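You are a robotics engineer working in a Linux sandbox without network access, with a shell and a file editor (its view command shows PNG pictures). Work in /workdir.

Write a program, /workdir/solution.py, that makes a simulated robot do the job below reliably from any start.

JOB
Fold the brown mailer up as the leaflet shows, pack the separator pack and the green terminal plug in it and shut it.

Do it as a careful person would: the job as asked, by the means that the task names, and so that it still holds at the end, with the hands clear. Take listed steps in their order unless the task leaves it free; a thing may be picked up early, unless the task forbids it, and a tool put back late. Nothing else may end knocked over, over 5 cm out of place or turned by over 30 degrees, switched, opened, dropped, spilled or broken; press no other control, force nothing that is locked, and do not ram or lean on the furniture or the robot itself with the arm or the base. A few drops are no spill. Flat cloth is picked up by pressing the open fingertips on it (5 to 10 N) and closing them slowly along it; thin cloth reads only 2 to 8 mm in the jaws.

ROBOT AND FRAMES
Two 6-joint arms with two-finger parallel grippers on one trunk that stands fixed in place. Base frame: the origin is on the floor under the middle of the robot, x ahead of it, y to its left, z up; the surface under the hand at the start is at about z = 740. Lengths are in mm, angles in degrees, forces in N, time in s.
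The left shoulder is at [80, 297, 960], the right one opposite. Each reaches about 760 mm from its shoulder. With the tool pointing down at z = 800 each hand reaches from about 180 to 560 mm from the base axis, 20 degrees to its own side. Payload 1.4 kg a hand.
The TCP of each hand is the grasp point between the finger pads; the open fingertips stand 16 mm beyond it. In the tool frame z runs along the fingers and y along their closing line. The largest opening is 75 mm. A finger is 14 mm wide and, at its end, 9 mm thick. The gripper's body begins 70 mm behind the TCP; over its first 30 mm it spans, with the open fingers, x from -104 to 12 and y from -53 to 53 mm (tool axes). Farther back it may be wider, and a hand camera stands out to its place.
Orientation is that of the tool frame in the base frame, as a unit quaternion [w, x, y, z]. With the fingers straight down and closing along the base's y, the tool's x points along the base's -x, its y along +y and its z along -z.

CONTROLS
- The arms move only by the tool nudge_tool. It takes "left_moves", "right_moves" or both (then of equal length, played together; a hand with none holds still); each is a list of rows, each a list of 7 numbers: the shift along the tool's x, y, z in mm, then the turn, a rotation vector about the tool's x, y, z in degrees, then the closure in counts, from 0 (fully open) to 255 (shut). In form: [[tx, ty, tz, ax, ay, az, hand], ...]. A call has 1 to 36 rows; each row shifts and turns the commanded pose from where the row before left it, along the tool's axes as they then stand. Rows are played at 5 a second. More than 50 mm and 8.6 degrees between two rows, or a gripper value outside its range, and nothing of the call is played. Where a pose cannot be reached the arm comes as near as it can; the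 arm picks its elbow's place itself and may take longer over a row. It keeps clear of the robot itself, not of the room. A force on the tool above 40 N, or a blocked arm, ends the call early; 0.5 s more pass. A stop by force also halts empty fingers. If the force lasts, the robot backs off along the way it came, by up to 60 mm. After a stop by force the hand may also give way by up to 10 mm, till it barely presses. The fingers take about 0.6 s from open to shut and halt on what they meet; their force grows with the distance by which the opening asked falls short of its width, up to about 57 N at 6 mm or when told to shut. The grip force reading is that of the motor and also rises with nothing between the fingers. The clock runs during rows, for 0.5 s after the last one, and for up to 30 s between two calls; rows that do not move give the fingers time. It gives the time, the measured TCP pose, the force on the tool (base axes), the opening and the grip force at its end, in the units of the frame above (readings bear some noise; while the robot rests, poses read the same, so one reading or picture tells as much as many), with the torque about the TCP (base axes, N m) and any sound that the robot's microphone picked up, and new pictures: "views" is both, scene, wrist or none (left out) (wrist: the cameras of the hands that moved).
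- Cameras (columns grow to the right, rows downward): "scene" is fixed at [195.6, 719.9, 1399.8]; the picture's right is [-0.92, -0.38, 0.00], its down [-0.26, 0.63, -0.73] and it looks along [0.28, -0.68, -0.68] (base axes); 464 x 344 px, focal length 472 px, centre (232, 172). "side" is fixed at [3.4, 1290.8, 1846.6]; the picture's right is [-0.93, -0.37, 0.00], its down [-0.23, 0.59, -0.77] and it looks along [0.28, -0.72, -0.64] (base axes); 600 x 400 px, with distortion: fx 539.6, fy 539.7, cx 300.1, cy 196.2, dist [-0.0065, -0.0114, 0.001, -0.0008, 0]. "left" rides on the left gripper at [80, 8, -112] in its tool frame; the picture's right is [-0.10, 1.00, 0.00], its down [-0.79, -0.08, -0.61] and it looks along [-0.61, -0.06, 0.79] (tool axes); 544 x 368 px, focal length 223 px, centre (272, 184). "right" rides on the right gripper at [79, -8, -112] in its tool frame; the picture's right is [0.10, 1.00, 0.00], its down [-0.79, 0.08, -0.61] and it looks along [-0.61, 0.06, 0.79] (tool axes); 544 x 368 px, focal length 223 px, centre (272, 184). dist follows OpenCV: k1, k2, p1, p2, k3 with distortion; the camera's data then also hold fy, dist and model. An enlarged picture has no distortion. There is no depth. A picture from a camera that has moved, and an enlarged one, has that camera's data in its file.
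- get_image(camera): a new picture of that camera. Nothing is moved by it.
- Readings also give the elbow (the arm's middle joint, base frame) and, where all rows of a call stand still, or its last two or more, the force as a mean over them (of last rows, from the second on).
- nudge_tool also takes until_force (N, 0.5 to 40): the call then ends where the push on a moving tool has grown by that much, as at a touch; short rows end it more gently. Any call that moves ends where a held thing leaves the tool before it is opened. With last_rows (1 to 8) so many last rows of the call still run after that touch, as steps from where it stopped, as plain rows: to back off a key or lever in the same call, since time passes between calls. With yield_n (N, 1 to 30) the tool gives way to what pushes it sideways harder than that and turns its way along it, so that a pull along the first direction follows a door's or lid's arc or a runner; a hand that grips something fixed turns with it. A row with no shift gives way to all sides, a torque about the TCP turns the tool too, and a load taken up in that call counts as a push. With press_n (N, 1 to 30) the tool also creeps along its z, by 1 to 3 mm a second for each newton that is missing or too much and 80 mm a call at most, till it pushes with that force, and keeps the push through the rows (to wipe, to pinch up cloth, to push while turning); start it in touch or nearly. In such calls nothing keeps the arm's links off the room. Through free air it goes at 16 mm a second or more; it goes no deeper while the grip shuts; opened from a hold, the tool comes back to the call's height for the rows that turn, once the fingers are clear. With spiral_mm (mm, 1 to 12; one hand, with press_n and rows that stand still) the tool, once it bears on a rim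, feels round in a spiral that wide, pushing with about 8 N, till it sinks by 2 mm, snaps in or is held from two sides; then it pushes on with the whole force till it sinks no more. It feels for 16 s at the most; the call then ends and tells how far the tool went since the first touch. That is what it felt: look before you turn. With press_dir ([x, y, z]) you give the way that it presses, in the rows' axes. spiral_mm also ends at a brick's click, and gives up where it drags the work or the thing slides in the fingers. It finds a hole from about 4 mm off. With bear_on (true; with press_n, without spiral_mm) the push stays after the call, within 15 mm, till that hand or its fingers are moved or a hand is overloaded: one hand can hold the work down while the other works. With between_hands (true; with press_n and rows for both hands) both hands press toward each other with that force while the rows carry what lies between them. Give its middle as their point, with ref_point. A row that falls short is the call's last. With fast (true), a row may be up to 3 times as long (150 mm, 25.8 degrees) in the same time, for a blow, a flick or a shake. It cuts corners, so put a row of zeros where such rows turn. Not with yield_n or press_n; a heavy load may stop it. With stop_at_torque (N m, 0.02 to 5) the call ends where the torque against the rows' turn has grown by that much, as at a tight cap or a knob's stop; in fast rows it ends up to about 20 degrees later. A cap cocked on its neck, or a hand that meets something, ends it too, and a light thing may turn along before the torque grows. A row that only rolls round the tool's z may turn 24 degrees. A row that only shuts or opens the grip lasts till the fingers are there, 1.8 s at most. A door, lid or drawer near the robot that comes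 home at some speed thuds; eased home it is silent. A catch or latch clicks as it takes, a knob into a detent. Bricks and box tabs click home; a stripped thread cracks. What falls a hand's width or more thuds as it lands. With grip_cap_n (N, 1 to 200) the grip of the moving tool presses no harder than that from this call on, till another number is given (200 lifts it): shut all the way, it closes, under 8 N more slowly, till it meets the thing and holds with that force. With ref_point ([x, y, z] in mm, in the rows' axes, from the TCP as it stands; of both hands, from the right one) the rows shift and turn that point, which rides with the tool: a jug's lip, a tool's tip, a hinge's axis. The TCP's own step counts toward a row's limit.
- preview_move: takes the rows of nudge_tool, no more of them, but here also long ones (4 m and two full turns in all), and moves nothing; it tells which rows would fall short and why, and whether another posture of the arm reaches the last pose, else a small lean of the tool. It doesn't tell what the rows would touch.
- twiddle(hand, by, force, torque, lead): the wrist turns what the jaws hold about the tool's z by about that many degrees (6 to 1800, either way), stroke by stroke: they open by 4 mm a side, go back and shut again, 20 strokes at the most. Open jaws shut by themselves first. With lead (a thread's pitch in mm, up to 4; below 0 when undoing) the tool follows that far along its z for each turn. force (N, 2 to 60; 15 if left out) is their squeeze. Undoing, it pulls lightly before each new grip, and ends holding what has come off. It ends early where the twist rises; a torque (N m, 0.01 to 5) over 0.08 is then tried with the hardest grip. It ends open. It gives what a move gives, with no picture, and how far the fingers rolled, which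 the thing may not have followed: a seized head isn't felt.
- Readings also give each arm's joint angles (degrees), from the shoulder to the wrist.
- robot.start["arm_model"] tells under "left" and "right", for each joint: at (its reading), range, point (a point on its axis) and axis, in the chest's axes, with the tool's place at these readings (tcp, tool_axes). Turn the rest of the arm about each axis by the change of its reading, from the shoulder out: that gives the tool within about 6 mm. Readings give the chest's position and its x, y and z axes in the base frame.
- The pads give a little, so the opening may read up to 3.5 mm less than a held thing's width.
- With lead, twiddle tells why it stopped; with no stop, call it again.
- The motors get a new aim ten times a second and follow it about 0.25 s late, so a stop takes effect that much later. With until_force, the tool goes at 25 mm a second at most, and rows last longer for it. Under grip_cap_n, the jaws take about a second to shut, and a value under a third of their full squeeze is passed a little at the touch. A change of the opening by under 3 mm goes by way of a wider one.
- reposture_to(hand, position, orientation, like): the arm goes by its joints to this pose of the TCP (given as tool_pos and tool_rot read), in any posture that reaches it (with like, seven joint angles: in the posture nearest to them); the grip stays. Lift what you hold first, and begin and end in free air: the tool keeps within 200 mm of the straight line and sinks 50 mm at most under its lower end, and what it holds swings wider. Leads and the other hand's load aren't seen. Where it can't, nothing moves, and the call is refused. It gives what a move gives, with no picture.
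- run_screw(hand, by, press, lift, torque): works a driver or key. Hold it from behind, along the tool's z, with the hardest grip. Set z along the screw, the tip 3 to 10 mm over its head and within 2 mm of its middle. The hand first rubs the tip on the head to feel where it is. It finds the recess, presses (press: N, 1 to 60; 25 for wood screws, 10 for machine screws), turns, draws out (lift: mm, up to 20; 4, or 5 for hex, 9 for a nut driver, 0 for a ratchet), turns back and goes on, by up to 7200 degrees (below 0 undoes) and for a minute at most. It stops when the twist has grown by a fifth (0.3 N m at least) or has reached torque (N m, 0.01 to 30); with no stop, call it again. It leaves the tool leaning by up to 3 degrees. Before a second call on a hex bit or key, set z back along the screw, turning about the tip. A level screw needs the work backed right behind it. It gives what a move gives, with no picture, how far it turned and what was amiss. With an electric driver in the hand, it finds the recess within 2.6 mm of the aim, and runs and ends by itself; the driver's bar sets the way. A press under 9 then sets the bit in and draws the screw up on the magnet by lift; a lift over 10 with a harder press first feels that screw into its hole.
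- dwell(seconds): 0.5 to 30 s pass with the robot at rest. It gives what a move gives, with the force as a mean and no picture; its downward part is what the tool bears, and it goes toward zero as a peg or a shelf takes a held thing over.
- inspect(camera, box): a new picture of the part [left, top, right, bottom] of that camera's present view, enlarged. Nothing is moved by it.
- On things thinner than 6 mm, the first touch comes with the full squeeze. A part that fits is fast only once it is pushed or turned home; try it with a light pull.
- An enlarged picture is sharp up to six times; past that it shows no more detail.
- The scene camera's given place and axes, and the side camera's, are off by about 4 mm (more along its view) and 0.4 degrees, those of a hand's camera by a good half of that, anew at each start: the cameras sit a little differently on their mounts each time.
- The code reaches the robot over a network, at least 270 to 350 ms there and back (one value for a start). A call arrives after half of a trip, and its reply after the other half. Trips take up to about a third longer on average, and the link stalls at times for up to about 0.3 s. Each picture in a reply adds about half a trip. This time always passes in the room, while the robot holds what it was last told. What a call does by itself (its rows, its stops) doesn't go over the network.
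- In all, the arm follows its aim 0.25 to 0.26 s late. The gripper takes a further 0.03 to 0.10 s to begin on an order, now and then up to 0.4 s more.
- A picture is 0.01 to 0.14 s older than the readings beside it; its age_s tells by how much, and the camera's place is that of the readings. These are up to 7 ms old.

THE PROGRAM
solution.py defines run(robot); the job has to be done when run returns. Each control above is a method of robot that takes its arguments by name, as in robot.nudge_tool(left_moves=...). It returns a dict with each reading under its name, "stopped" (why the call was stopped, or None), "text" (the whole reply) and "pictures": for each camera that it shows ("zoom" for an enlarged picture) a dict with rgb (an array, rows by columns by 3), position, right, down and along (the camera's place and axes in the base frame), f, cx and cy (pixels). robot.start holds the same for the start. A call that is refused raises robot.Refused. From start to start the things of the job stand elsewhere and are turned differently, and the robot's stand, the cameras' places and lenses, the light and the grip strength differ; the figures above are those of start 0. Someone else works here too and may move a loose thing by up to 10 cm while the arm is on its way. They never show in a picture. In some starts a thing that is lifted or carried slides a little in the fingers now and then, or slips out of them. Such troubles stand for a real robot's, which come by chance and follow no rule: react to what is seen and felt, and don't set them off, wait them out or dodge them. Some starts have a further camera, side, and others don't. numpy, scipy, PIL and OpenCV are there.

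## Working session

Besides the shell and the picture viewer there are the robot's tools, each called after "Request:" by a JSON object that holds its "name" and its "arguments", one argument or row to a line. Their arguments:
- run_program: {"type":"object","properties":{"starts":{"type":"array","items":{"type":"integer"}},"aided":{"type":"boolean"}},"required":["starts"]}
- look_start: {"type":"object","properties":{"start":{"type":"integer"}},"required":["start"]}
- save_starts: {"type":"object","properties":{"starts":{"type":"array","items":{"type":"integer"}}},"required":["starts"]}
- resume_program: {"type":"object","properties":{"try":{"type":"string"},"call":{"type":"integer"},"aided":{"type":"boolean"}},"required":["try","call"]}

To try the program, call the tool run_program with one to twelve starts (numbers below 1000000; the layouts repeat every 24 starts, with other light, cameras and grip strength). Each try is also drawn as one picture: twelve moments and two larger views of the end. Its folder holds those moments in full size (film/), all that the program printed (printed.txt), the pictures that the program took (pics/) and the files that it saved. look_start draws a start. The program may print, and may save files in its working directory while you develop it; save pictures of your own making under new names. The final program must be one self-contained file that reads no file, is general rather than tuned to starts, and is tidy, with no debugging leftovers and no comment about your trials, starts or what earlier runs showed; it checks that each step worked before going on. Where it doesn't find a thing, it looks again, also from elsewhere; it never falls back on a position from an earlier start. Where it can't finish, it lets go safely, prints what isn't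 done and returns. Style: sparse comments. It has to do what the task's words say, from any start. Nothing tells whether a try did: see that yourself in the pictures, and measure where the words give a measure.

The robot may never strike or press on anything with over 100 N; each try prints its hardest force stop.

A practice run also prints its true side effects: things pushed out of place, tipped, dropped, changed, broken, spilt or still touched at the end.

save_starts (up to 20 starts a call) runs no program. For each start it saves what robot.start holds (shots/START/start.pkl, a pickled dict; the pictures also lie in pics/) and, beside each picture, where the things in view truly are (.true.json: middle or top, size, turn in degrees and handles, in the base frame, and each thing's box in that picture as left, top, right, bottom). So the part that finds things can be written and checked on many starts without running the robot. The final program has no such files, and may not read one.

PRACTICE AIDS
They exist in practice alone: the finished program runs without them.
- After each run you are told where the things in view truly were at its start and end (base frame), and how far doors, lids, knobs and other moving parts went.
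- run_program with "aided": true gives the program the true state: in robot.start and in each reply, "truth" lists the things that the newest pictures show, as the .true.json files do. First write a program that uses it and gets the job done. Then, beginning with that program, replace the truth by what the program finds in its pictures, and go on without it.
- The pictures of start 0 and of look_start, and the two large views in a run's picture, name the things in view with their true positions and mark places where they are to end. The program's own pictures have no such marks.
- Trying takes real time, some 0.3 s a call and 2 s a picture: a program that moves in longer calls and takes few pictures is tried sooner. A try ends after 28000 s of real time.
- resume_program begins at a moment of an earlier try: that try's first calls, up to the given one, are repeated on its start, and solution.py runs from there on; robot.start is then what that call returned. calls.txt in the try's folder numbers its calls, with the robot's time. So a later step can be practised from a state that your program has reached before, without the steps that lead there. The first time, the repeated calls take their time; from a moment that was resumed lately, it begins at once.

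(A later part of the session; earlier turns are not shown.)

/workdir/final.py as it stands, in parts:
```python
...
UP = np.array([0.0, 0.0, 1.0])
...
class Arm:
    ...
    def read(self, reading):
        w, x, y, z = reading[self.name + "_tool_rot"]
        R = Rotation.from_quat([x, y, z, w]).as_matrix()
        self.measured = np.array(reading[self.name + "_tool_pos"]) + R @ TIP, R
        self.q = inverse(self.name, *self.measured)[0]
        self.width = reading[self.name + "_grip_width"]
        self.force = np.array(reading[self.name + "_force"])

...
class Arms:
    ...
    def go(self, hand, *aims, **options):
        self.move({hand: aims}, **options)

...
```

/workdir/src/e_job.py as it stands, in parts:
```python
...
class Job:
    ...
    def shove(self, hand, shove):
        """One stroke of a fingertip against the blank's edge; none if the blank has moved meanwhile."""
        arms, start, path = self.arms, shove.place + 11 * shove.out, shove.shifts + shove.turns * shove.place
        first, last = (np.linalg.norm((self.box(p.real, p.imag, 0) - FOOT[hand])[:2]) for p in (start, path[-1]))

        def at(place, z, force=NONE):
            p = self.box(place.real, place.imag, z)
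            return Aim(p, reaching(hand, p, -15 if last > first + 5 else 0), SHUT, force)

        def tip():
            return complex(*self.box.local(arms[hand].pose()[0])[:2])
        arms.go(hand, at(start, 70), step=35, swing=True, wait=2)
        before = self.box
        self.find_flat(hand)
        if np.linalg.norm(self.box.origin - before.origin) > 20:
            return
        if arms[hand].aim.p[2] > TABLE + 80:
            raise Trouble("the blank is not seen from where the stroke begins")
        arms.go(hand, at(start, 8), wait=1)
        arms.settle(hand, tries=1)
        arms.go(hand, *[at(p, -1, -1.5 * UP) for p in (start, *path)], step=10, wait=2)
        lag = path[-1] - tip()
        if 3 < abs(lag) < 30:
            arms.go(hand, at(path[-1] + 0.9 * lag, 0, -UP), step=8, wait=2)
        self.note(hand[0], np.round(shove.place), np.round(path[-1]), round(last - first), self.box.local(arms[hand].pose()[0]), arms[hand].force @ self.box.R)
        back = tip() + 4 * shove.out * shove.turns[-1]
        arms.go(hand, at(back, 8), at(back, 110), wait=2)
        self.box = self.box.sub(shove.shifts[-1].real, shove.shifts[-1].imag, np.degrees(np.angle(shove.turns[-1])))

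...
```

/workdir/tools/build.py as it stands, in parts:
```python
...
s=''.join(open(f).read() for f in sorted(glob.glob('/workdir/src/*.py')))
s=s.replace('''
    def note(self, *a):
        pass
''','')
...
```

```bash
cd /workdir && cat > tools/stages.py <<'E'
import sys,glob,re
for d in sorted(glob.glob(f'/workdir/runs/{sys.argv[1]}_start*')):
    try: L=open(d+'/log.txt').read().splitlines()
    except FileNotFoundError: continue
    t0=0; out=[]; n=dict(look=0,doubt=0,stop=0)
    for l in L:
        if l.startswith('L'): n['look']+=1
        if 'DOUBT' in l: n['doubt']+=1
        if 'STOP' in l and 'left the tool' not in l: n['stop']+=1
        if l.startswith('MARK'):
            t=float(l.split()[-1]); out.append(f"{l.split()[1]} {t-t0:.0f}/{n['look']}"+('D'*n['doubt'])+('S'*n['stop'])); t0=t; n=dict(look=0,doubt=0,stop=0)
    print(d.split('start')[1].rjust(4),' '.join(o.ljust(13) for o in out[1:]),L[-1][:30])
E
python3 tools/stages.py 092; python3 tools/stages.py 089
```

```text
 120 clear 81/0    slid 72/0     pried 201/13  ears 61/2     back 199/7    box 122/4     pack 141/4    wings 104/4   tuck 108/2    shut 168/11   END call 900 t 1293.3 ([488, -
 121 clear 39/0    slid 51/0     pried 195/13  ears 61/2     back 199/7    box 117/4     pack 99/4     wings 104/4   tuck 106/2    shut 161/11   END call 789 t 1170.8 ([480, -
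 122 clear 85/0    BUG ValueError('setting an arr
 123 clear 79/0    slid 63/0     pried 209/14  ears 61/2     back 197/7    box 123/4     pack 93/4     wings 101/4   tuck 107/2    shut 163/11   END call 856 t 1234.7 ([494, -
 124 clear 43/0    slid 65/0     pried 193/13  ears 60/2     back 199/7    box 119/4     pack 97/4     wings 104/4   tuck 105/2    shut 162/11   END call 816 t 1183.3 ([489, -
 125 clear 76/0    slid 213/0    pried 244/16  ears 60/2     back 197/7    box 120/4     pack 94/4     wings 105/4D  tuck 106/2    shut 155/11   END call 1003 t 1404.8 ([464, 
 126 clear 79/0    slid 51/0     pried 229/15  ears 62/2     back 203/7    box 120/4     pack 98/4     wings 103/4   tuck 110/2    shut 172/11   END call 856 t 1267.6 ([466, -
 127 clear 44/0    slid 210/0    pried 195/13  ears 60/2     back 197/7    box 112/4     pack 100/4    wings 104/4   tuck 110/2    shut 163/11D  END call 930 t 1329.9 ([468, -
 128 clear 79/0    slid 72/0     pried 217/14  ears 62/2     back 204/7    box 130/4     pack 100/4    wings 106/4   tuck 112/2    shut 175/11   END call 869 t 1295.5 ([478, -
 129 clear 74/0    slid 164/0    pried 198/14  ears 59/2     back 195/7    box 113/4     pack 93/4     wings 96/4    tuck 106/2    shut 157/10   END call 928 t 1289.4 ([486, -
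 130 clear 42/0    slid 63/0     pried 215/14  ears 62/2     back 204/7    box 116/4     pack 99/4     wings 103/4   tuck 111/2    shut 161/11   END call 829 t 1216.5 ([474, -
  93 clear 72/0    slid 169/0    pried 243/16  ears 60/2     back 194/7    box 125/4     pack 90/4     wings 102/4   tuck 106/2    shut 164/11   END call 964 t 1361.5 ([469, -
 110 clear 63/0    slid 68/0     pried 206/14  ears 59/2     back 197/7    box 179/6     pack 137/4    wings 104/4   tuck 106/2    shut 160/11   END call 939 t 1317.0 ([484, -
 114 clear 76/0    slid 109/0S   pried 201/14  ears 59/2     back 194/7    box 170/6     pack 90/4     wings 98/4    tuck 104/2    shut 231/19   END call 1010 t 1367.0 ([463, 
  37 clear 44/0    slid 44/0     pried 243/16  ears 59/2     back 201/7    box 260/7     pack 98/4     wings 100/4   tuck 107/2    shut 160/11D  END call 947 t 1355.7 ([491, -
  62 clear 42/0    slid 139/0    pried 240/15  ears 63/2     back 208/7    box 197/6     pack 146/4    wings 107/4   tuck 115/2    shut 170/10   END call 983 t 1467.4 ([479, -
```

```bash
cd /workdir && python3 - <<'E'
p='src/e_job.py'; s=open(p).read()
old='''        arms.go(hand, *[at(p, -1, -1.5 * UP) for p in (start, *path)], step=10, wait=2)
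'''
new='''        arms.go(hand, at(start, 5), at(start, 2), *[at(p, -1, -1.5 * UP) for p in (start, *path)], step=10, wait=2)
'''
assert old in s; open(p,'w').write(s.replace(old,new))
E
python3 tools/build.py && python3 tools/quick.py | tail -1 && cp final.py final_d.py && cp final.py solution.py && awk 'length>140' final.py
```

```text
1715 lines
ok
```

Request:
{"name": "run_program", "arguments": {
  "starts": [131,132,133,134,135,136,137,138,139,140,141,142]
}}

```text
start 131: the program ran to its end; ended at 1257 s after 805 calls; force stops 0; side effects: none; picture: runs/094_start131/film.png
truly, at the start (base frame, mm): brown mailer middle [427.0, -28.0, 741.0], turned -70.0 degrees; separator pack middle [687.0, 191.0, 749.0], turned 114.0 degrees; brown mailer inside top [430.0, -27.0, 742.0], turned -70.0 degrees; green terminal plug middle [574.0, -177.0, 749.0], turned 101.0 degrees; brown mailer right inner wall middle [488.0, -198.0, 741.0], turned to 0.0 degrees (shut 90.0, open 0.0); brown mailer right front ear middle [386.0, -157.0, 741.0], turned to -0.0 degrees (shut 90.0, open 0.0); brown mailer left inner wall middle [365.0, 141.0, 741.0], turned to 0.0 degrees (shut 90.0, open 0.0); brown mailer right wall top middle [477.0, -168.0, 741.0], turned to 0.0 degrees (shut 90.0, open 0.0)
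truly, at the end (base frame, mm): brown mailer middle [467.0, -73.0, 741.0], turned -34.0 degrees; separator pack middle [438.0, -58.0, 751.0], turned -127.0 degrees; brown mailer inside top [469.0, -69.0, 742.0], turned -34.0 degrees; green terminal plug middle [484.0, -91.0, 751.0], turned -123.0 degrees; brown mailer left wall top middle [397.0, -26.0, 801.0], turned to 86.6 degrees (shut 90.0, open 0.0); brown mailer left lid wing middle [405.0, -29.0, 777.0], turned to 95.0 degrees (shut 90.0, open 0.0); brown mailer left outer wall middle [396.0, -24.0, 771.0], turned to 89.6 degrees (shut 90.0, open 0.0); brown mailer left inner wall middle [400.0, -27.0, 772.0], turned to 92.7 degrees (shut 90.0, open 0.0); brown mailer left back ear middle [415.0, -1.0, 770.0], turned to 89.5 degrees (shut 90.0, open 0.0); brown mailer left front ear middle [381.0, -50.0, 769.0], turned to 89.5 degrees (shut 90.0, open 0.0); brown mailer front wall middle [437.0, -116.0, 771.0], turned to 91.3 degrees (shut 90.0, open 0.0); brown mailer tuck flap middle [438.0, -115.0, 770.0], turned to 86.5 degrees (shut 90.0, open 0.0); brown mailer right front ear middle [519.0, -144.0, 769.0], turned to 89.5 degrees (shut 90.0, open 0.0); brown mailer lid middle [468.0, -71.0, 799.0], turned to 92.9 degrees (shut 90.0, open 0.0); brown mailer right wall top middle [536.0, -120.0, 801.0], turned to 85.5 degrees (shut 90.0, open 0.0); brown mailer right lid wing middle [530.0, -114.0, 777.0], turned to 94.9 degrees (shut 90.0, open 0.0)
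truly, parts that move: brown mailer right inner wall turns from 90 (shut) to 0 (open) degrees: 0 at the start, 0 to 131.3 on the way, 93.8 at the end; brown mailer right front ear turns from 90 (shut) to 0 (open) degrees: -0 at the start, -11.2 to 156.9 on the way, 89.5 at the end; brown mailer left inner wall turns from 90 (shut) to 0 (open) degrees: 0 at the start, -0.2 to 127.1 on the way, 92.7 at the end; brown mailer right wall top turns from 90 (shut) to 0 (open) degrees: 0 at the start, -1.1 to 87.9 on the way, 85.5 at the end; brown mailer left wall top turns from 90 (shut) to 0 (open) degrees: 0 at the start, 0 to 88.8 on the way, 86.6 at the end; brown mailer left outer wall turns from 90 (shut) to 0 (open) degrees: -0 at the start, -0.2 to 90.4 on the way, 89.6 at the end; brown mailer left front ear turns from 90 (shut) to 0 (open) degrees: -0 at the start, -11.2 to 170.3 on the way, 89.5 at the end; brown mailer left back ear turns from 90 (shut) to 0 (open) degrees: 0 at the start, 0 to 172 on the way, 89.5 at the end
The mailer is folded, packed and shut.

start 132: the program ran to its end; ended at 1221 s after 826 calls; force stops 0; side effects: none; picture: runs/094_start132/film.png
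truly, at the start (base frame, mm): brown mailer middle [404.0, -66.0, 741.0], turned -88.0 degrees; separator pack middle [494.0, 114.0, 749.0], turned -82.0 degrees; brown mailer inside top [408.0, -66.0, 742.0], turned -88.0 degrees; green terminal plug middle [329.0, -353.0, 749.0], turned 175.0 degrees; brown mailer right front ear middle [325.0, -175.0, 741.0], turned to -0.0 degrees (shut 90.0, open 0.0); brown mailer right inner wall middle [409.0, -246.0, 741.0], turned to 0.0 degrees (shut 90.0, open 0.0); brown mailer right wall top middle [408.0, -214.0, 741.0], turned to -0.0 degrees (shut 90.0, open 0.0); brown mailer right outer wall middle [407.0, -182.0, 741.0], turned to -0.0 degrees (shut 90.0, open 0.0); brown mailer front wall middle [321.0, -68.0, 741.0], turned to 0.0 degrees (shut 90.0, open 0.0); brown mailer right back ear middle [489.0, -171.0, 741.0], turned to 0.0 degrees (shut 90.0, open 0.0); brown mailer back wall middle [488.0, -64.0, 741.0], turned to 0.0 degrees (shut 90.0, open 0.0); brown mailer right lid wing middle [574.0, -161.0, 741.0], turned to 0.0 degrees (shut 90.0, open 0.0); brown mailer left front ear middle [319.0, 39.0, 741.0], turned to -0.0 degrees (shut 90.0, open 0.0); brown mailer left outer wall middle [401.0, 50.0, 741.0], turned to -0.0 degrees (shut 90.0, open 0.0); brown mailer lid middle [570.0, -61.0, 741.0], turned to -0.0 degrees (shut 90.0, open 0.0); brown mailer left inner wall middle [399.0, 114.0, 741.0], turned to 0.0 degrees (shut 90.0, open 0.0)
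truly, at the end (base frame, mm): brown mailer middle [458.0, -88.0, 741.0], turned -38.0 degrees; separator pack middle [436.0, -73.0, 751.0], turned 51.0 degrees; brown mailer inside top [460.0, -85.0, 742.0], turned -38.0 degrees; green terminal plug middle [481.0, -105.0, 751.0], turned -127.0 degrees; brown mailer left wall top middle [392.0, -37.0, 801.0], turned to 87.2 degrees (shut 90.0, open 0.0); brown mailer left lid wing middle [398.0, -41.0, 778.0], turned to 93.4 degrees (shut 90.0, open 0.0); brown mailer left outer wall middle [390.0, -35.0, 771.0], turned to 89.6 degrees (shut 90.0, open 0.0); brown mailer left inner wall middle [394.0, -39.0, 772.0], turned to 92.1 degrees (shut 90.0, open 0.0); brown mailer left back ear middle [410.0, -13.0, 770.0], turned to 89.5 degrees (shut 90.0, open 0.0); brown mailer left front ear middle [374.0, -60.0, 769.0], turned to 89.5 degrees (shut 90.0, open 0.0); brown mailer tuck flap middle [427.0, -128.0, 774.0], turned to 88.5 degrees (shut 90.0, open 0.0); brown mailer front wall middle [426.0, -130.0, 771.0], turned to 91.3 degrees (shut 90.0, open 0.0); brown mailer right front ear middle [506.0, -162.0, 769.0], turned to 89.5 degrees (shut 90.0, open 0.0); brown mailer lid middle [459.0, -86.0, 801.0], turned to 91.1 degrees (shut 90.0, open 0.0); brown mailer right wall top middle [524.0, -139.0, 801.0], turned to 86.8 degrees (shut 90.0, open 0.0); brown mailer right lid wing middle [518.0, -133.0, 778.0], turned to 96.7 degrees (shut 90.0, open 0.0)
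truly, parts that move: brown mailer right front ear turns from 90 (shut) to 0 (open) degrees: -0 at the start, -11 to 156.8 on the way, 89.5 at the end; brown mailer right inner wall turns from 90 (shut) to 0 (open) degrees: 0 at the start, 0 to 132.9 on the way, 92.5 at the end; brown mailer right wall top turns from 90 (shut) to 0 (open) degrees: -0 at the start, -0 to 90.5 on the way, 86.8 at the end; brown mailer right outer wall turns from 90 (shut) to 0 (open) degrees: -0 at the start, -0.2 to 90.4 on the way, 89.6 at the end; brown mailer front wall turns from 90 (shut) to 0 (open) degrees: 0 at the start, 0 to 146.4 on the way, 91.3 at the end; brown mailer right back ear turns from 90 (shut) to 0 (open) degrees: 0 at the start, 0 to 172 on the way, 89.5 at the end; brown mailer back wall turns from 90 (shut) to 0 (open) degrees: 0 at the start, -0.4 to 91.3 on the way, 89.1 at the end; brown mailer right lid wing turns from 90 (shut) to 0 (open) degrees: 0 at the start, 0 to 164.2 on the way, 96.7 at the end
The mailer is folded, packed and shut.

start 133: the program ran to its end; ended at 1187 s after 770 calls; force stops 0; side effects: none; picture: runs/094_start133/film.png
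truly, at the start (base frame, mm): brown mailer middle [311.0, 144.0, 741.0], turned -92.0 degrees; separator pack middle [467.0, 443.0, 749.0], turned -107.0 degrees; brown mailer inside top [315.0, 144.0, 742.0], turned -92.0 degrees; green terminal plug middle [278.0, -158.0, 749.0], turned 115.0 degrees; brown mailer right wall top middle [306.0, -4.0, 741.0], turned to 0.0 degrees (shut 90.0, open 0.0); brown mailer right outer wall middle [307.0, 28.0, 741.0], turned to -0.0 degrees (shut 90.0, open 0.0); brown mailer right inner wall middle [305.0, -36.0, 741.0], turned to 0.0 degrees (shut 90.0, open 0.0); brown mailer right front ear middle [225.0, 40.0, 741.0], turned to -0.0 degrees (shut 90.0, open 0.0); brown mailer left inner wall middle [317.0, 324.0, 741.0], turned to 0.0 degrees (shut 90.0, open 0.0); brown mailer left wall top middle [316.0, 293.0, 741.0], turned to 0.0 degrees (shut 90.0, open 0.0); brown mailer left back ear middle [396.0, 248.0, 741.0], turned to 0.0 degrees (shut 90.0, open 0.0); brown mailer left outer wall middle [315.0, 260.0, 741.0], turned to -0.0 degrees (shut 90.0, open 0.0); brown mailer right back ear middle [389.0, 35.0, 741.0], turned to 0.0 degrees (shut 90.0, open 0.0); brown mailer left lid wing middle [481.0, 239.0, 741.0], turned to 0.0 degrees (shut 90.0, open 0.0); brown mailer front wall middle [228.0, 147.0, 741.0], turned to 0.0 degrees (shut 90.0, open 0.0); brown mailer left front ear middle [233.0, 254.0, 741.0], turned to -0.0 degrees (shut 90.0, open 0.0)
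truly, at the end (base frame, mm): brown mailer middle [498.0, -93.0, 741.0], turned -32.0 degrees; separator pack middle [474.0, -80.0, 751.0], turned -122.0 degrees; brown mailer inside top [500.0, -90.0, 742.0], turned -32.0 degrees; green terminal plug middle [521.0, -107.0, 751.0], turned 57.0 degrees; brown mailer left wall top middle [427.0, -49.0, 801.0], turned to 85.9 degrees (shut 90.0, open 0.0); brown mailer left lid wing middle [435.0, -52.0, 777.0], turned to 96.9 degrees (shut 90.0, open 0.0); brown mailer left outer wall middle [425.0, -48.0, 771.0], turned to 89.6 degrees (shut 90.0, open 0.0); brown mailer left inner wall middle [429.0, -50.0, 772.0], turned to 93.4 degrees (shut 90.0, open 0.0); brown mailer left back ear middle [443.0, -23.0, 770.0], turned to 89.5 degrees (shut 90.0, open 0.0); brown mailer front wall middle [470.0, -138.0, 771.0], turned to 91.3 degrees (shut 90.0, open 0.0); brown mailer left front ear middle [411.0, -74.0, 769.0], turned to 89.5 degrees (shut 90.0, open 0.0); brown mailer tuck flap middle [471.0, -136.0, 770.0], turned to 86.7 degrees (shut 90.0, open 0.0); brown mailer right front ear middle [553.0, -163.0, 769.0], turned to 89.5 degrees (shut 90.0, open 0.0); brown mailer lid middle [499.0, -92.0, 799.0], turned to 92.8 degrees (shut 90.0, open 0.0); brown mailer right wall top middle [569.0, -138.0, 801.0], turned to 85.8 degrees (shut 90.0, open 0.0); brown mailer right lid wing middle [562.0, -132.0, 777.0], turned to 96.2 degrees (shut 90.0, open 0.0)
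truly, parts that move: brown mailer right wall top turns from 90 (shut) to 0 (open) degrees: 0 at the start, 0 to 88.7 on the way, 85.8 at the end; brown mailer right outer wall turns from 90 (shut) to 0 (open) degrees: -0 at the start, -0.4 to 90.4 on the way, 89.6 at the end; brown mailer right inner wall turns from 90 (shut) to 0 (open) degrees: 0 at the start, -0.1 to 129.4 on the way, 93.5 at the end; brown mailer right front ear turns from 90 (shut) to 0 (open) degrees: -0 at the start, -11.1 to 159.8 on the way, 89.5 at the end; brown mailer left inner wall turns from 90 (shut) to 0 (open) degrees: 0 at the start, -0.2 to 133.5 on the way, 93.4 at the end; brown mailer left wall top turns from 90 (shut) to 0 (open) degrees: 0 at the start, 0 to 88.2 on the way, 85.9 at the end; brown mailer left back ear turns from 90 (shut) to 0 (open) degrees: 0 at the start, 0 to 172 on the way, 89.5 at the end; brown mailer left outer wall turns from 90 (shut) to 0 (open) degrees: -0 at the start, -0.3 to 90.6 on the way, 89.6 at the end
The mailer is folded, packed and shut.

start 134: the program ran to its end; ended at 1235 s after 830 calls; force stops 0; side effects: none; picture: runs/094_start134/film.png
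truly, at the start (base frame, mm): brown mailer middle [349.0, 155.0, 741.0], turned -113.0 degrees; separator pack middle [586.0, 331.0, 749.0], turned 3.0 degrees; brown mailer inside top [352.0, 153.0, 742.0], turned -113.0 degrees; green terminal plug middle [217.0, -340.0, 749.0], turned -13.0 degrees; brown mailer right inner wall middle [279.0, -11.0, 741.0], turned to 0.0 degrees (shut 90.0, open 0.0); brown mailer right wall top middle [291.0, 18.0, 741.0], turned to 0.0 degrees (shut 90.0, open 0.0); brown mailer right outer wall middle [304.0, 48.0, 741.0], turned to -0.0 degrees (shut 90.0, open 0.0); brown mailer right back ear middle [383.0, 25.0, 741.0], turned to 0.0 degrees (shut 90.0, open 0.0); brown mailer right front ear middle [232.0, 88.0, 741.0], turned to -0.0 degrees (shut 90.0, open 0.0); brown mailer right lid wing middle [464.0, -2.0, 741.0], turned to 0.0 degrees (shut 90.0, open 0.0); brown mailer back wall middle [426.0, 122.0, 741.0], turned to -0.0 degrees (shut 90.0, open 0.0); brown mailer front wall middle [272.0, 187.0, 741.0], turned to 0.0 degrees (shut 90.0, open 0.0); brown mailer left front ear middle [315.0, 285.0, 741.0], turned to -0.0 degrees (shut 90.0, open 0.0); brown mailer left inner wall middle [419.0, 321.0, 741.0], turned to 0.0 degrees (shut 90.0, open 0.0); brown mailer lid middle [502.0, 90.0, 741.0], turned to -0.0 degrees (shut 90.0, open 0.0); brown mailer left wall top middle [407.0, 291.0, 741.0], turned to 0.0 degrees (shut 90.0, open 0.0)
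truly, at the end (base frame, mm): brown mailer middle [482.0, -89.0, 741.0], turned -32.0 degrees; separator pack middle [462.0, -76.0, 751.0], turned 56.0 degrees; brown mailer inside top [484.0, -85.0, 742.0], turned -32.0 degrees; green terminal plug middle [502.0, -104.0, 751.0], turned 62.0 degrees; brown mailer left wall top middle [411.0, -44.0, 801.0], turned to 86.5 degrees (shut 90.0, open 0.0); brown mailer left lid wing middle [419.0, -47.0, 778.0], turned to 94.9 degrees (shut 90.0, open 0.0); brown mailer left outer wall middle [409.0, -43.0, 771.0], turned to 89.6 degrees (shut 90.0, open 0.0); brown mailer left inner wall middle [413.0, -46.0, 772.0], turned to 92.8 degrees (shut 90.0, open 0.0); brown mailer tuck flap middle [455.0, -132.0, 773.0], turned to 88.1 degrees (shut 90.0, open 0.0); brown mailer front wall middle [454.0, -133.0, 771.0], turned to 91.3 degrees (shut 90.0, open 0.0); brown mailer left front ear middle [396.0, -69.0, 769.0], turned to 89.5 degrees (shut 90.0, open 0.0); brown mailer right front ear middle [537.0, -158.0, 769.0], turned to 89.5 degrees (shut 90.0, open 0.0); brown mailer lid middle [483.0, -87.0, 800.0], turned to 91.5 degrees (shut 90.0, open 0.0); brown mailer right wall top middle [553.0, -133.0, 801.0], turned to 83.8 degrees (shut 90.0, open 0.0); brown mailer right lid wing middle [546.0, -128.0, 778.0], turned to 95.9 degrees (shut 90.0, open 0.0); brown mailer right inner wall middle [550.0, -132.0, 772.0], turned to 95.5 degrees (shut 90.0, open 0.0)
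truly, parts that move: brown mailer right inner wall turns from 90 (shut) to 0 (open) degrees: 0 at the start, 0 to 129.2 on the way, 95.5 at the end; brown mailer right wall top turns from 90 (shut) to 0 (open) degrees: 0 at the start, -1.2 to 87.7 on the way, 83.8 at the end; brown mailer right outer wall turns from 90 (shut) to 0 (open) degrees: -0 at the start, -0.4 to 90.4 on the way, 89.6 at the end; brown mailer right back ear turns from 90 (shut) to 0 (open) degrees: 0 at the start, 0 to 172 on the way, 89.5 at the end; brown mailer right front ear turns from 90 (shut) to 0 (open) degrees: -0 at the start, -10 to 157.5 on the way, 89.5 at the end; brown mailer right lid wing turns from 90 (shut) to 0 (open) degrees: 0 at the start, 0 to 164.5 on the way, 95.9 at the end; brown mailer back wall turns from 90 (shut) to 0 (open) degrees: -0 at the start, -0.9 to 90.4 on the way, 89.1 at the end; brown mailer front wall turns from 90 (shut) to 0 (open) degrees: 0 at the start, 0 to 145.9 on the way, 91.3 at the end
The mailer is folded, packed and shut.

start 135: the program ran to its end; ended at 1333 s after 906 calls; force stops 0; side effects: none; picture: runs/094_start135/film.png
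truly, at the start (base frame, mm): brown mailer middle [376.0, 51.0, 741.0], turned -115.0 degrees; separator pack middle [512.0, 228.0, 751.0], turned -118.0 degrees; brown mailer inside top [379.0, 50.0, 742.0], turned -115.0 degrees; green terminal plug middle [455.0, -203.0, 749.0], turned 51.0 degrees; brown mailer right inner wall middle [298.0, -111.0, 741.0], turned to -0.0 degrees (shut 90.0, open 0.0); brown mailer left inner wall middle [453.0, 214.0, 741.0], turned to -0.0 degrees (shut 90.0, open 0.0); brown mailer left front ear middle [347.0, 183.0, 741.0], turned to -0.0 degrees (shut 90.0, open 0.0); brown mailer right wall top middle [312.0, -83.0, 741.0], turned to -0.0 degrees (shut 90.0, open 0.0); brown mailer left wall top middle [439.0, 185.0, 741.0], turned to -0.0 degrees (shut 90.0, open 0.0); brown mailer right back ear middle [404.0, -80.0, 741.0], turned to 0.0 degrees (shut 90.0, open 0.0)
truly, at the end (base frame, mm): brown mailer middle [490.0, -86.0, 741.0], turned -35.0 degrees; separator pack middle [471.0, -72.0, 751.0], turned -125.0 degrees; brown mailer inside top [492.0, -83.0, 742.0], turned -35.0 degrees; green terminal plug middle [513.0, -105.0, 751.0], turned 56.0 degrees; brown mailer left wall top middle [421.0, -38.0, 801.0], turned to 87.2 degrees (shut 90.0, open 0.0); brown mailer left lid wing middle [429.0, -43.0, 779.0], turned to 98.1 degrees (shut 90.0, open 0.0); brown mailer left outer wall middle [419.0, -37.0, 771.0], turned to 89.6 degrees (shut 90.0, open 0.0); brown mailer left inner wall middle [423.0, -40.0, 772.0], turned to 92.1 degrees (shut 90.0, open 0.0); brown mailer left back ear middle [438.0, -13.0, 770.0], turned to 89.5 degrees (shut 90.0, open 0.0); brown mailer left front ear middle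 [404.0, -63.0, 769.0], turned to 89.5 degrees (shut 90.0, open 0.0); brown mailer tuck flap middle [461.0, -128.0, 775.0], turned to 89.2 degrees (shut 90.0, open 0.0); brown mailer front wall middle [459.0, -129.0, 771.0], turned to 91.3 degrees (shut 90.0, open 0.0); brown mailer lid middle [491.0, -84.0, 801.0], turned to 90.4 degrees (shut 90.0, open 0.0); brown mailer right front ear middle [541.0, -158.0, 769.0], turned to 89.5 degrees (shut 90.0, open 0.0); brown mailer right wall top middle [558.0, -134.0, 801.0], turned to 85.3 degrees (shut 90.0, open 0.0); brown mailer right lid wing middle [552.0, -129.0, 779.0], turned to 94.6 degrees (shut 90.0, open 0.0)
truly, parts that move: brown mailer right inner wall turns from 90 (shut) to 0 (open) degrees: -0 at the start, -0.2 to 129.9 on the way, 94 at the end; brown mailer left inner wall turns from 90 (shut) to 0 (open) degrees: -0 at the start, -0.6 to 131.3 on the way, 92.1 at the end; brown mailer left front ear turns from 90 (shut) to 0 (open) degrees: -0 at the start, -10.4 to 170 on the way, 89.5 at the end; brown mailer right wall top turns from 90 (shut) to 0 (open) degrees: -0 at the start, -0.1 to 89.1 on the way, 85.3 at the end; brown mailer left wall top turns from 90 (shut) to 0 (open) degrees: -0 at the start, -0 to 89.1 on the way, 87.2 at the end; brown mailer right back ear turns from 90 (shut) to 0 (open) degrees: 0 at the start, 0 to 172 on the way, 89.5 at the end; brown mailer right outer wall turns from 90 (shut) to 0 (open) degrees: -0 at the start, -0.5 to 90.4 on the way, 89.6 at the end; brown mailer left outer wall turns from 90 (shut) to 0 (open) degrees: -0 at the start, -0.2 to 90.4 on the way, 89.6 at the end
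The mailer is folded, packed and shut.

start 136: the program ran to its end; ended at 1311 s after 895 calls; force stops 0; side effects: none; picture: runs/094_start136/film.png
truly, at the start (base frame, mm): brown mailer middle [391.0, -41.0, 741.0], turned -38.0 degrees; separator pack middle [679.0, 243.0, 749.0], turned -7.0 degrees; brown mailer inside top [393.0, -38.0, 742.0], turned -38.0 degrees; green terminal plug middle [613.0, -309.0, 749.0], turned 112.0 degrees; brown mailer left lid wing middle [416.0, 152.0, 741.0], turned to 0.0 degrees (shut 90.0, open 0.0); brown mailer right front ear middle [424.0, -171.0, 741.0], turned to -0.0 degrees (shut 90.0, open 0.0)
truly, at the end (base frame, mm): brown mailer middle [459.0, -97.0, 741.0], turned -38.0 degrees; separator pack middle [437.0, -87.0, 751.0], turned 51.0 degrees; brown mailer inside top [461.0, -94.0, 742.0], turned -38.0 degrees; green terminal plug middle [480.0, -115.0, 751.0], turned -126.0 degrees; brown mailer left wall top middle [393.0, -45.0, 801.0], turned to 88.3 degrees (shut 90.0, open 0.0); brown mailer left lid wing middle [400.0, -49.0, 778.0], turned to 93.1 degrees (shut 90.0, open 0.0); brown mailer left outer wall middle [391.0, -44.0, 771.0], turned to 89.6 degrees (shut 90.0, open 0.0); brown mailer left inner wall middle [395.0, -47.0, 772.0], turned to 91.0 degrees (shut 90.0, open 0.0); brown mailer left back ear middle [412.0, -21.0, 770.0], turned to 89.5 degrees (shut 90.0, open 0.0); brown mailer left front ear middle [375.0, -68.0, 769.0], turned to 89.5 degrees (shut 90.0, open 0.0); brown mailer front wall middle [427.0, -138.0, 771.0], turned to 91.3 degrees (shut 90.0, open 0.0); brown mailer tuck flap middle [428.0, -137.0, 773.0], turned to 88.0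 degrees (shut 90.0, open 0.0); brown mailer right front ear middle [507.0, -171.0, 769.0], turned to 89.5 degrees (shut 90.0, open 0.0); brown mailer lid middle [460.0, -95.0, 800.0], turned to 91.6 degrees (shut 90.0, open 0.0); brown mailer right wall top middle [525.0, -148.0, 801.0], turned to 84.6 degrees (shut 90.0, open 0.0); brown mailer right lid wing middle [518.0, -142.0, 778.0], turned to 97.6 degrees (shut 90.0, open 0.0)
truly, parts that move: brown mailer left lid wing turns from 90 (shut) to 0 (open) degrees: 0 at the start, -1.5 to 163.7 on the way, 93.1 at the end; brown mailer right front ear turns from 90 (shut) to 0 (open) degrees: -0 at the start, -11.6 to 156.1 on the way, 89.5 at the end; brown mailer left back ear turns from 90 (shut) to 0 (open) degrees: 0 at the start, 0 to 172 on the way, 89.5 at the end; brown mailer left wall top turns from 90 (shut) to 0 (open) degrees: -0 at the start, -0 to 90.1 on the way, 88.3 at the end; brown mailer left inner wall turns from 90 (shut) to 0 (open) degrees: -0 at the start, -0.3 to 128.9 on the way, 91 at the end; brown mailer left outer wall turns from 90 (shut) to 0 (open) degrees: -0 at the start, -0.1 to 90.4 on the way, 89.6 at the end; brown mailer front wall turns from 90 (shut) to 0 (open) degrees: 0 at the start, 0 to 146.7 on the way, 91.3 at the end; brown mailer back wall turns from 90 (shut) to 0 (open) degrees: -0 at the start, -1.5 to 89.8 on the way, 89.1 at the end
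The mailer is folded, packed and shut.

start 137: the program ran to its end; ended at 1222 s after 804 calls; force stops 0; side effects: none; picture: runs/094_start137/film.png
truly, at the start (base frame, mm): brown mailer middle [427.0, 86.0, 741.0], turned -104.0 degrees; separator pack middle [342.0, 308.0, 749.0], turned -118.0 degrees; brown mailer inside top [431.0, 85.0, 742.0], turned -104.0 degrees; green terminal plug middle [618.0, -188.0, 749.0], turned -70.0 degrees; brown mailer left front ear middle [374.0, 209.0, 741.0], turned to -0.0 degrees (shut 90.0, open 0.0); brown mailer left wall top middle [463.0, 229.0, 741.0], turned to 0.0 degrees (shut 90.0, open 0.0); brown mailer left outer wall middle [455.0, 198.0, 741.0], turned to -0.0 degrees (shut 90.0, open 0.0); brown mailer left inner wall middle [471.0, 260.0, 741.0], turned to 0.0 degrees (shut 90.0, open 0.0); brown mailer front wall middle [346.0, 106.0, 741.0], turned to 0.0 degrees (shut 90.0, open 0.0); brown mailer left back ear middle [532.0, 169.0, 741.0], turned to 0.0 degrees (shut 90.0, open 0.0); brown mailer back wall middle [508.0, 65.0, 741.0], turned to -0.0 degrees (shut 90.0, open 0.0); brown mailer right front ear middle [321.0, 2.0, 741.0], turned to -0.0 degrees (shut 90.0, open 0.0); brown mailer left lid wing middle [613.0, 142.0, 741.0], turned to 0.0 degrees (shut 90.0, open 0.0); brown mailer right outer wall middle [398.0, -27.0, 741.0], turned to -0.0 degrees (shut 90.0, open 0.0); brown mailer lid middle [588.0, 45.0, 741.0], turned to -0.0 degrees (shut 90.0, open 0.0); brown mailer right wall top middle [390.0, -58.0, 741.0], turned to 0.0 degrees (shut 90.0, open 0.0)
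truly, at the end (base frame, mm): brown mailer middle [478.0, -90.0, 741.0], turned -37.0 degrees; separator pack middle [459.0, -76.0, 751.0], turned -130.0 degrees; brown mailer inside top [481.0, -87.0, 742.0], turned -37.0 degrees; green terminal plug middle [496.0, -114.0, 751.0], turned 54.0 degrees; brown mailer left wall top middle [412.0, -39.0, 801.0], turned to 87.2 degrees (shut 90.0, open 0.0); brown mailer left lid wing middle [419.0, -43.0, 777.0], turned to 94.7 degrees (shut 90.0, open 0.0); brown mailer left outer wall middle [410.0, -38.0, 771.0], turned to 89.6 degrees (shut 90.0, open 0.0); brown mailer left inner wall middle [414.0, -41.0, 772.0], turned to 92.1 degrees (shut 90.0, open 0.0); brown mailer left back ear middle [431.0, -15.0, 770.0], turned to 89.5 degrees (shut 90.0, open 0.0); brown mailer front wall middle [446.0, -132.0, 771.0], turned to 91.3 degrees (shut 90.0, open 0.0); brown mailer left front ear middle [394.0, -62.0, 769.0], turned to 89.5 degrees (shut 90.0, open 0.0); brown mailer tuck flap middle [448.0, -130.0, 770.0], turned to 86.7 degrees (shut 90.0, open 0.0); brown mailer right front ear middle [527.0, -164.0, 769.0], turned to 89.5 degrees (shut 90.0, open 0.0); brown mailer right wall top middle [545.0, -141.0, 801.0], turned to 85.0 degrees (shut 90.0, open 0.0); brown mailer lid middle [480.0, -88.0, 799.0], turned to 92.7 degrees (shut 90.0, open 0.0); brown mailer right lid wing middle [539.0, -135.0, 777.0], turned to 94.5 degrees (shut 90.0, open 0.0)
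truly, parts that move: brown mailer left front ear turns from 90 (shut) to 0 (open) degrees: -0 at the start, -10.6 to 172 on the way, 89.5 at the end; brown mailer left wall top turns from 90 (shut) to 0 (open) degrees: 0 at the start, 0 to 89.2 on the way, 87.2 at the end; brown mailer left outer wall turns from 90 (shut) to 0 (open) degrees: -0 at the start, -0.6 to 90.4 on the way, 89.6 at the end; brown mailer left inner wall turns from 90 (shut) to 0 (open) degrees: 0 at the start, -0.4 to 130.7 on the way, 92.1 at the end; brown mailer front wall turns from 90 (shut) to 0 (open) degrees: 0 at the start, 0 to 146.2 on the way, 91.3 at the end; brown mailer left back ear turns from 90 (shut) to 0 (open) degrees: 0 at the start, 0 to 172 on the way, 89.5 at the end; brown mailer back wall turns from 90 (shut) to 0 (open) degrees: -0 at the start, -1 to 91.7 on the way, 89.2 at the end; brown mailer right front ear turns from 90 (shut) to 0 (open) degrees: -0 at the start, -10.6 to 162.6 on the way, 89.5 at the end
The mailer is folded, packed and shut.

start 138: the program ran to its end; ended at 1225 s after 836 calls; force stops 0; side effects: none; picture: runs/094_start138/film.png
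truly, at the start (base frame, mm): brown mailer middle [347.0, 98.0, 741.0], turned -64.0 degrees; separator pack middle [449.0, 315.0, 750.0], turned -180.0 degrees; brown mailer inside top [351.0, 99.0, 742.0], turned -64.0 degrees; green terminal plug middle [551.0, -166.0, 749.0], turned 94.0 degrees; brown mailer left outer wall middle [297.0, 202.0, 741.0], turned to 0.0 degrees (shut 90.0, open 0.0); brown mailer left back ear middle [375.0, 229.0, 741.0], turned to 0.0 degrees (shut 90.0, open 0.0); brown mailer left wall top middle [284.0, 231.0, 741.0], turned to 0.0 degrees (shut 90.0, open 0.0); brown mailer left inner wall middle [270.0, 260.0, 741.0], turned to 0.0 degrees (shut 90.0, open 0.0); brown mailer back wall middle [423.0, 134.0, 741.0], turned to -0.0 degrees (shut 90.0, open 0.0); brown mailer left front ear middle [228.0, 159.0, 741.0], turned to -0.0 degrees (shut 90.0, open 0.0); brown mailer left lid wing middle [455.0, 260.0, 741.0], turned to -0.0 degrees (shut 90.0, open 0.0); brown mailer front wall middle [272.0, 62.0, 741.0], turned to -0.0 degrees (shut 90.0, open 0.0); brown mailer lid middle [497.0, 169.0, 741.0], turned to -0.0 degrees (shut 90.0, open 0.0); brown mailer right back ear middle [467.0, 36.0, 741.0], turned to 0.0 degrees (shut 90.0, open 0.0); brown mailer right outer wall middle [397.0, -7.0, 741.0], turned to -0.0 degrees (shut 90.0, open 0.0); brown mailer tuck flap middle [569.0, 203.0, 741.0], turned to 0.0 degrees (shut 90.0, open 0.0)
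truly, at the end (base frame, mm): brown mailer middle [476.0, -80.0, 741.0], turned -34.0 degrees; separator pack middle [455.0, -67.0, 751.0], turned -127.0 degrees; brown mailer left wall top middle [407.0, -33.0, 801.0], turned to 86.2 degrees (shut 90.0, open 0.0); brown mailer left lid wing middle [414.0, -37.0, 779.0], turned to 95.2 degrees (shut 90.0, open 0.0); brown mailer left outer wall middle [405.0, -31.0, 771.0], turned to 89.6 degrees (shut 90.0, open 0.0); brown mailer left inner wall middle [409.0, -34.0, 772.0], turned to 93.1 degrees (shut 90.0, open 0.0); brown mailer left back ear middle [424.0, -7.0, 770.0], turned to 89.5 degrees (shut 90.0, open 0.0); brown mailer left front ear middle [391.0, -57.0, 769.0], turned to 89.5 degrees (shut 90.0, open 0.0); brown mailer tuck flap middle [447.0, -122.0, 774.0], turned to 88.8 degrees (shut 90.0, open 0.0); brown mailer lid middle [477.0, -78.0, 801.0], turned to 90.8 degrees (shut 90.0, open 0.0); brown mailer front wall middle [446.0, -123.0, 771.0], turned to 91.3 degrees (shut 90.0, open 0.0); brown mailer right front ear middle [529.0, -151.0, 769.0], turned to 89.5 degrees (shut 90.0, open 0.0); brown mailer right wall top middle [545.0, -127.0, 801.0], turned to 84.6 degrees (shut 90.0, open 0.0); brown mailer right lid wing middle [539.0, -122.0, 779.0], turned to 95.4 degrees (shut 90.0, open 0.0); brown mailer right inner wall middle [543.0, -126.0, 772.0], turned to 94.7 degrees (shut 90.0, open 0.0); brown mailer right outer wall middle [547.0, -129.0, 771.0], turned to 89.6 degrees (shut 90.0, open 0.0)
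truly, parts that move: brown mailer left outer wall turns from 90 (shut) to 0 (open) degrees: 0 at the start, -0.4 to 90.5 on the way, 89.6 at the end; brown mailer left back ear turns from 90 (shut) to 0 (open) degrees: 0 at the start, 0 to 172 on the way, 89.5 at the end; brown mailer left wall top turns from 90 (shut) to 0 (open) degrees: 0 at the start, 0 to 89.6 on the way, 86.2 at the end; brown mailer left inner wall turns from 90 (shut) to 0 (open) degrees: 0 at the start, -0.3 to 129.9 on the way, 93.1 at the end; brown mailer back wall turns from 90 (shut) to 0 (open) degrees: -0 at the start, -0.4 to 89.8 on the way, 89.1 at the end; brown mailer left front ear turns from 90 (shut) to 0 (open) degrees: -0 at the start, -10 to 170.6 on the way, 89.5 at the end; brown mailer left lid wing turns from 90 (shut) to 0 (open) degrees: -0 at the start, -0.3 to 163.9 on the way, 95.2 at the end; brown mailer front wall turns from 90 (shut) to 0 (open) degrees: -0 at the start, -0 to 145.9 on the way, 91.3 at the end
The mailer is folded, packed and shut.

start 139: the program ran to its end; ended at 1264 s after 822 calls; force stops 0; side effects: none; picture: runs/094_start139/film.png
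truly, at the start (base frame, mm): brown mailer middle [278.0, -4.0, 741.0], turned -104.0 degrees; separator pack middle [525.0, 357.0, 749.0], turned -48.0 degrees; brown mailer inside top [282.0, -5.0, 742.0], turned -104.0 degrees; green terminal plug middle [595.0, -185.0, 749.0], turned -51.0 degrees; brown mailer right inner wall middle [235.0, -179.0, 741.0], turned to 0.0 degrees (shut 90.0, open 0.0); brown mailer right wall top middle [243.0, -148.0, 741.0], turned to 0.0 degrees (shut 90.0, open 0.0); brown mailer right back ear middle [332.0, -127.0, 741.0], turned to 0.0 degrees (shut 90.0, open 0.0); brown mailer right outer wall middle [250.0, -117.0, 741.0], turned to -0.0 degrees (shut 90.0, open 0.0); brown mailer right lid wing middle [417.0, -141.0, 741.0], turned to 0.0 degrees (shut 90.0, open 0.0); brown mailer left inner wall middle [321.0, 171.0, 741.0], turned to 0.0 degrees (shut 90.0, open 0.0); brown mailer right front ear middle [173.0, -88.0, 741.0], turned to -0.0 degrees (shut 90.0, open 0.0); spare chain link middle [712.0, 583.0, 761.0], turned -5.0 degrees
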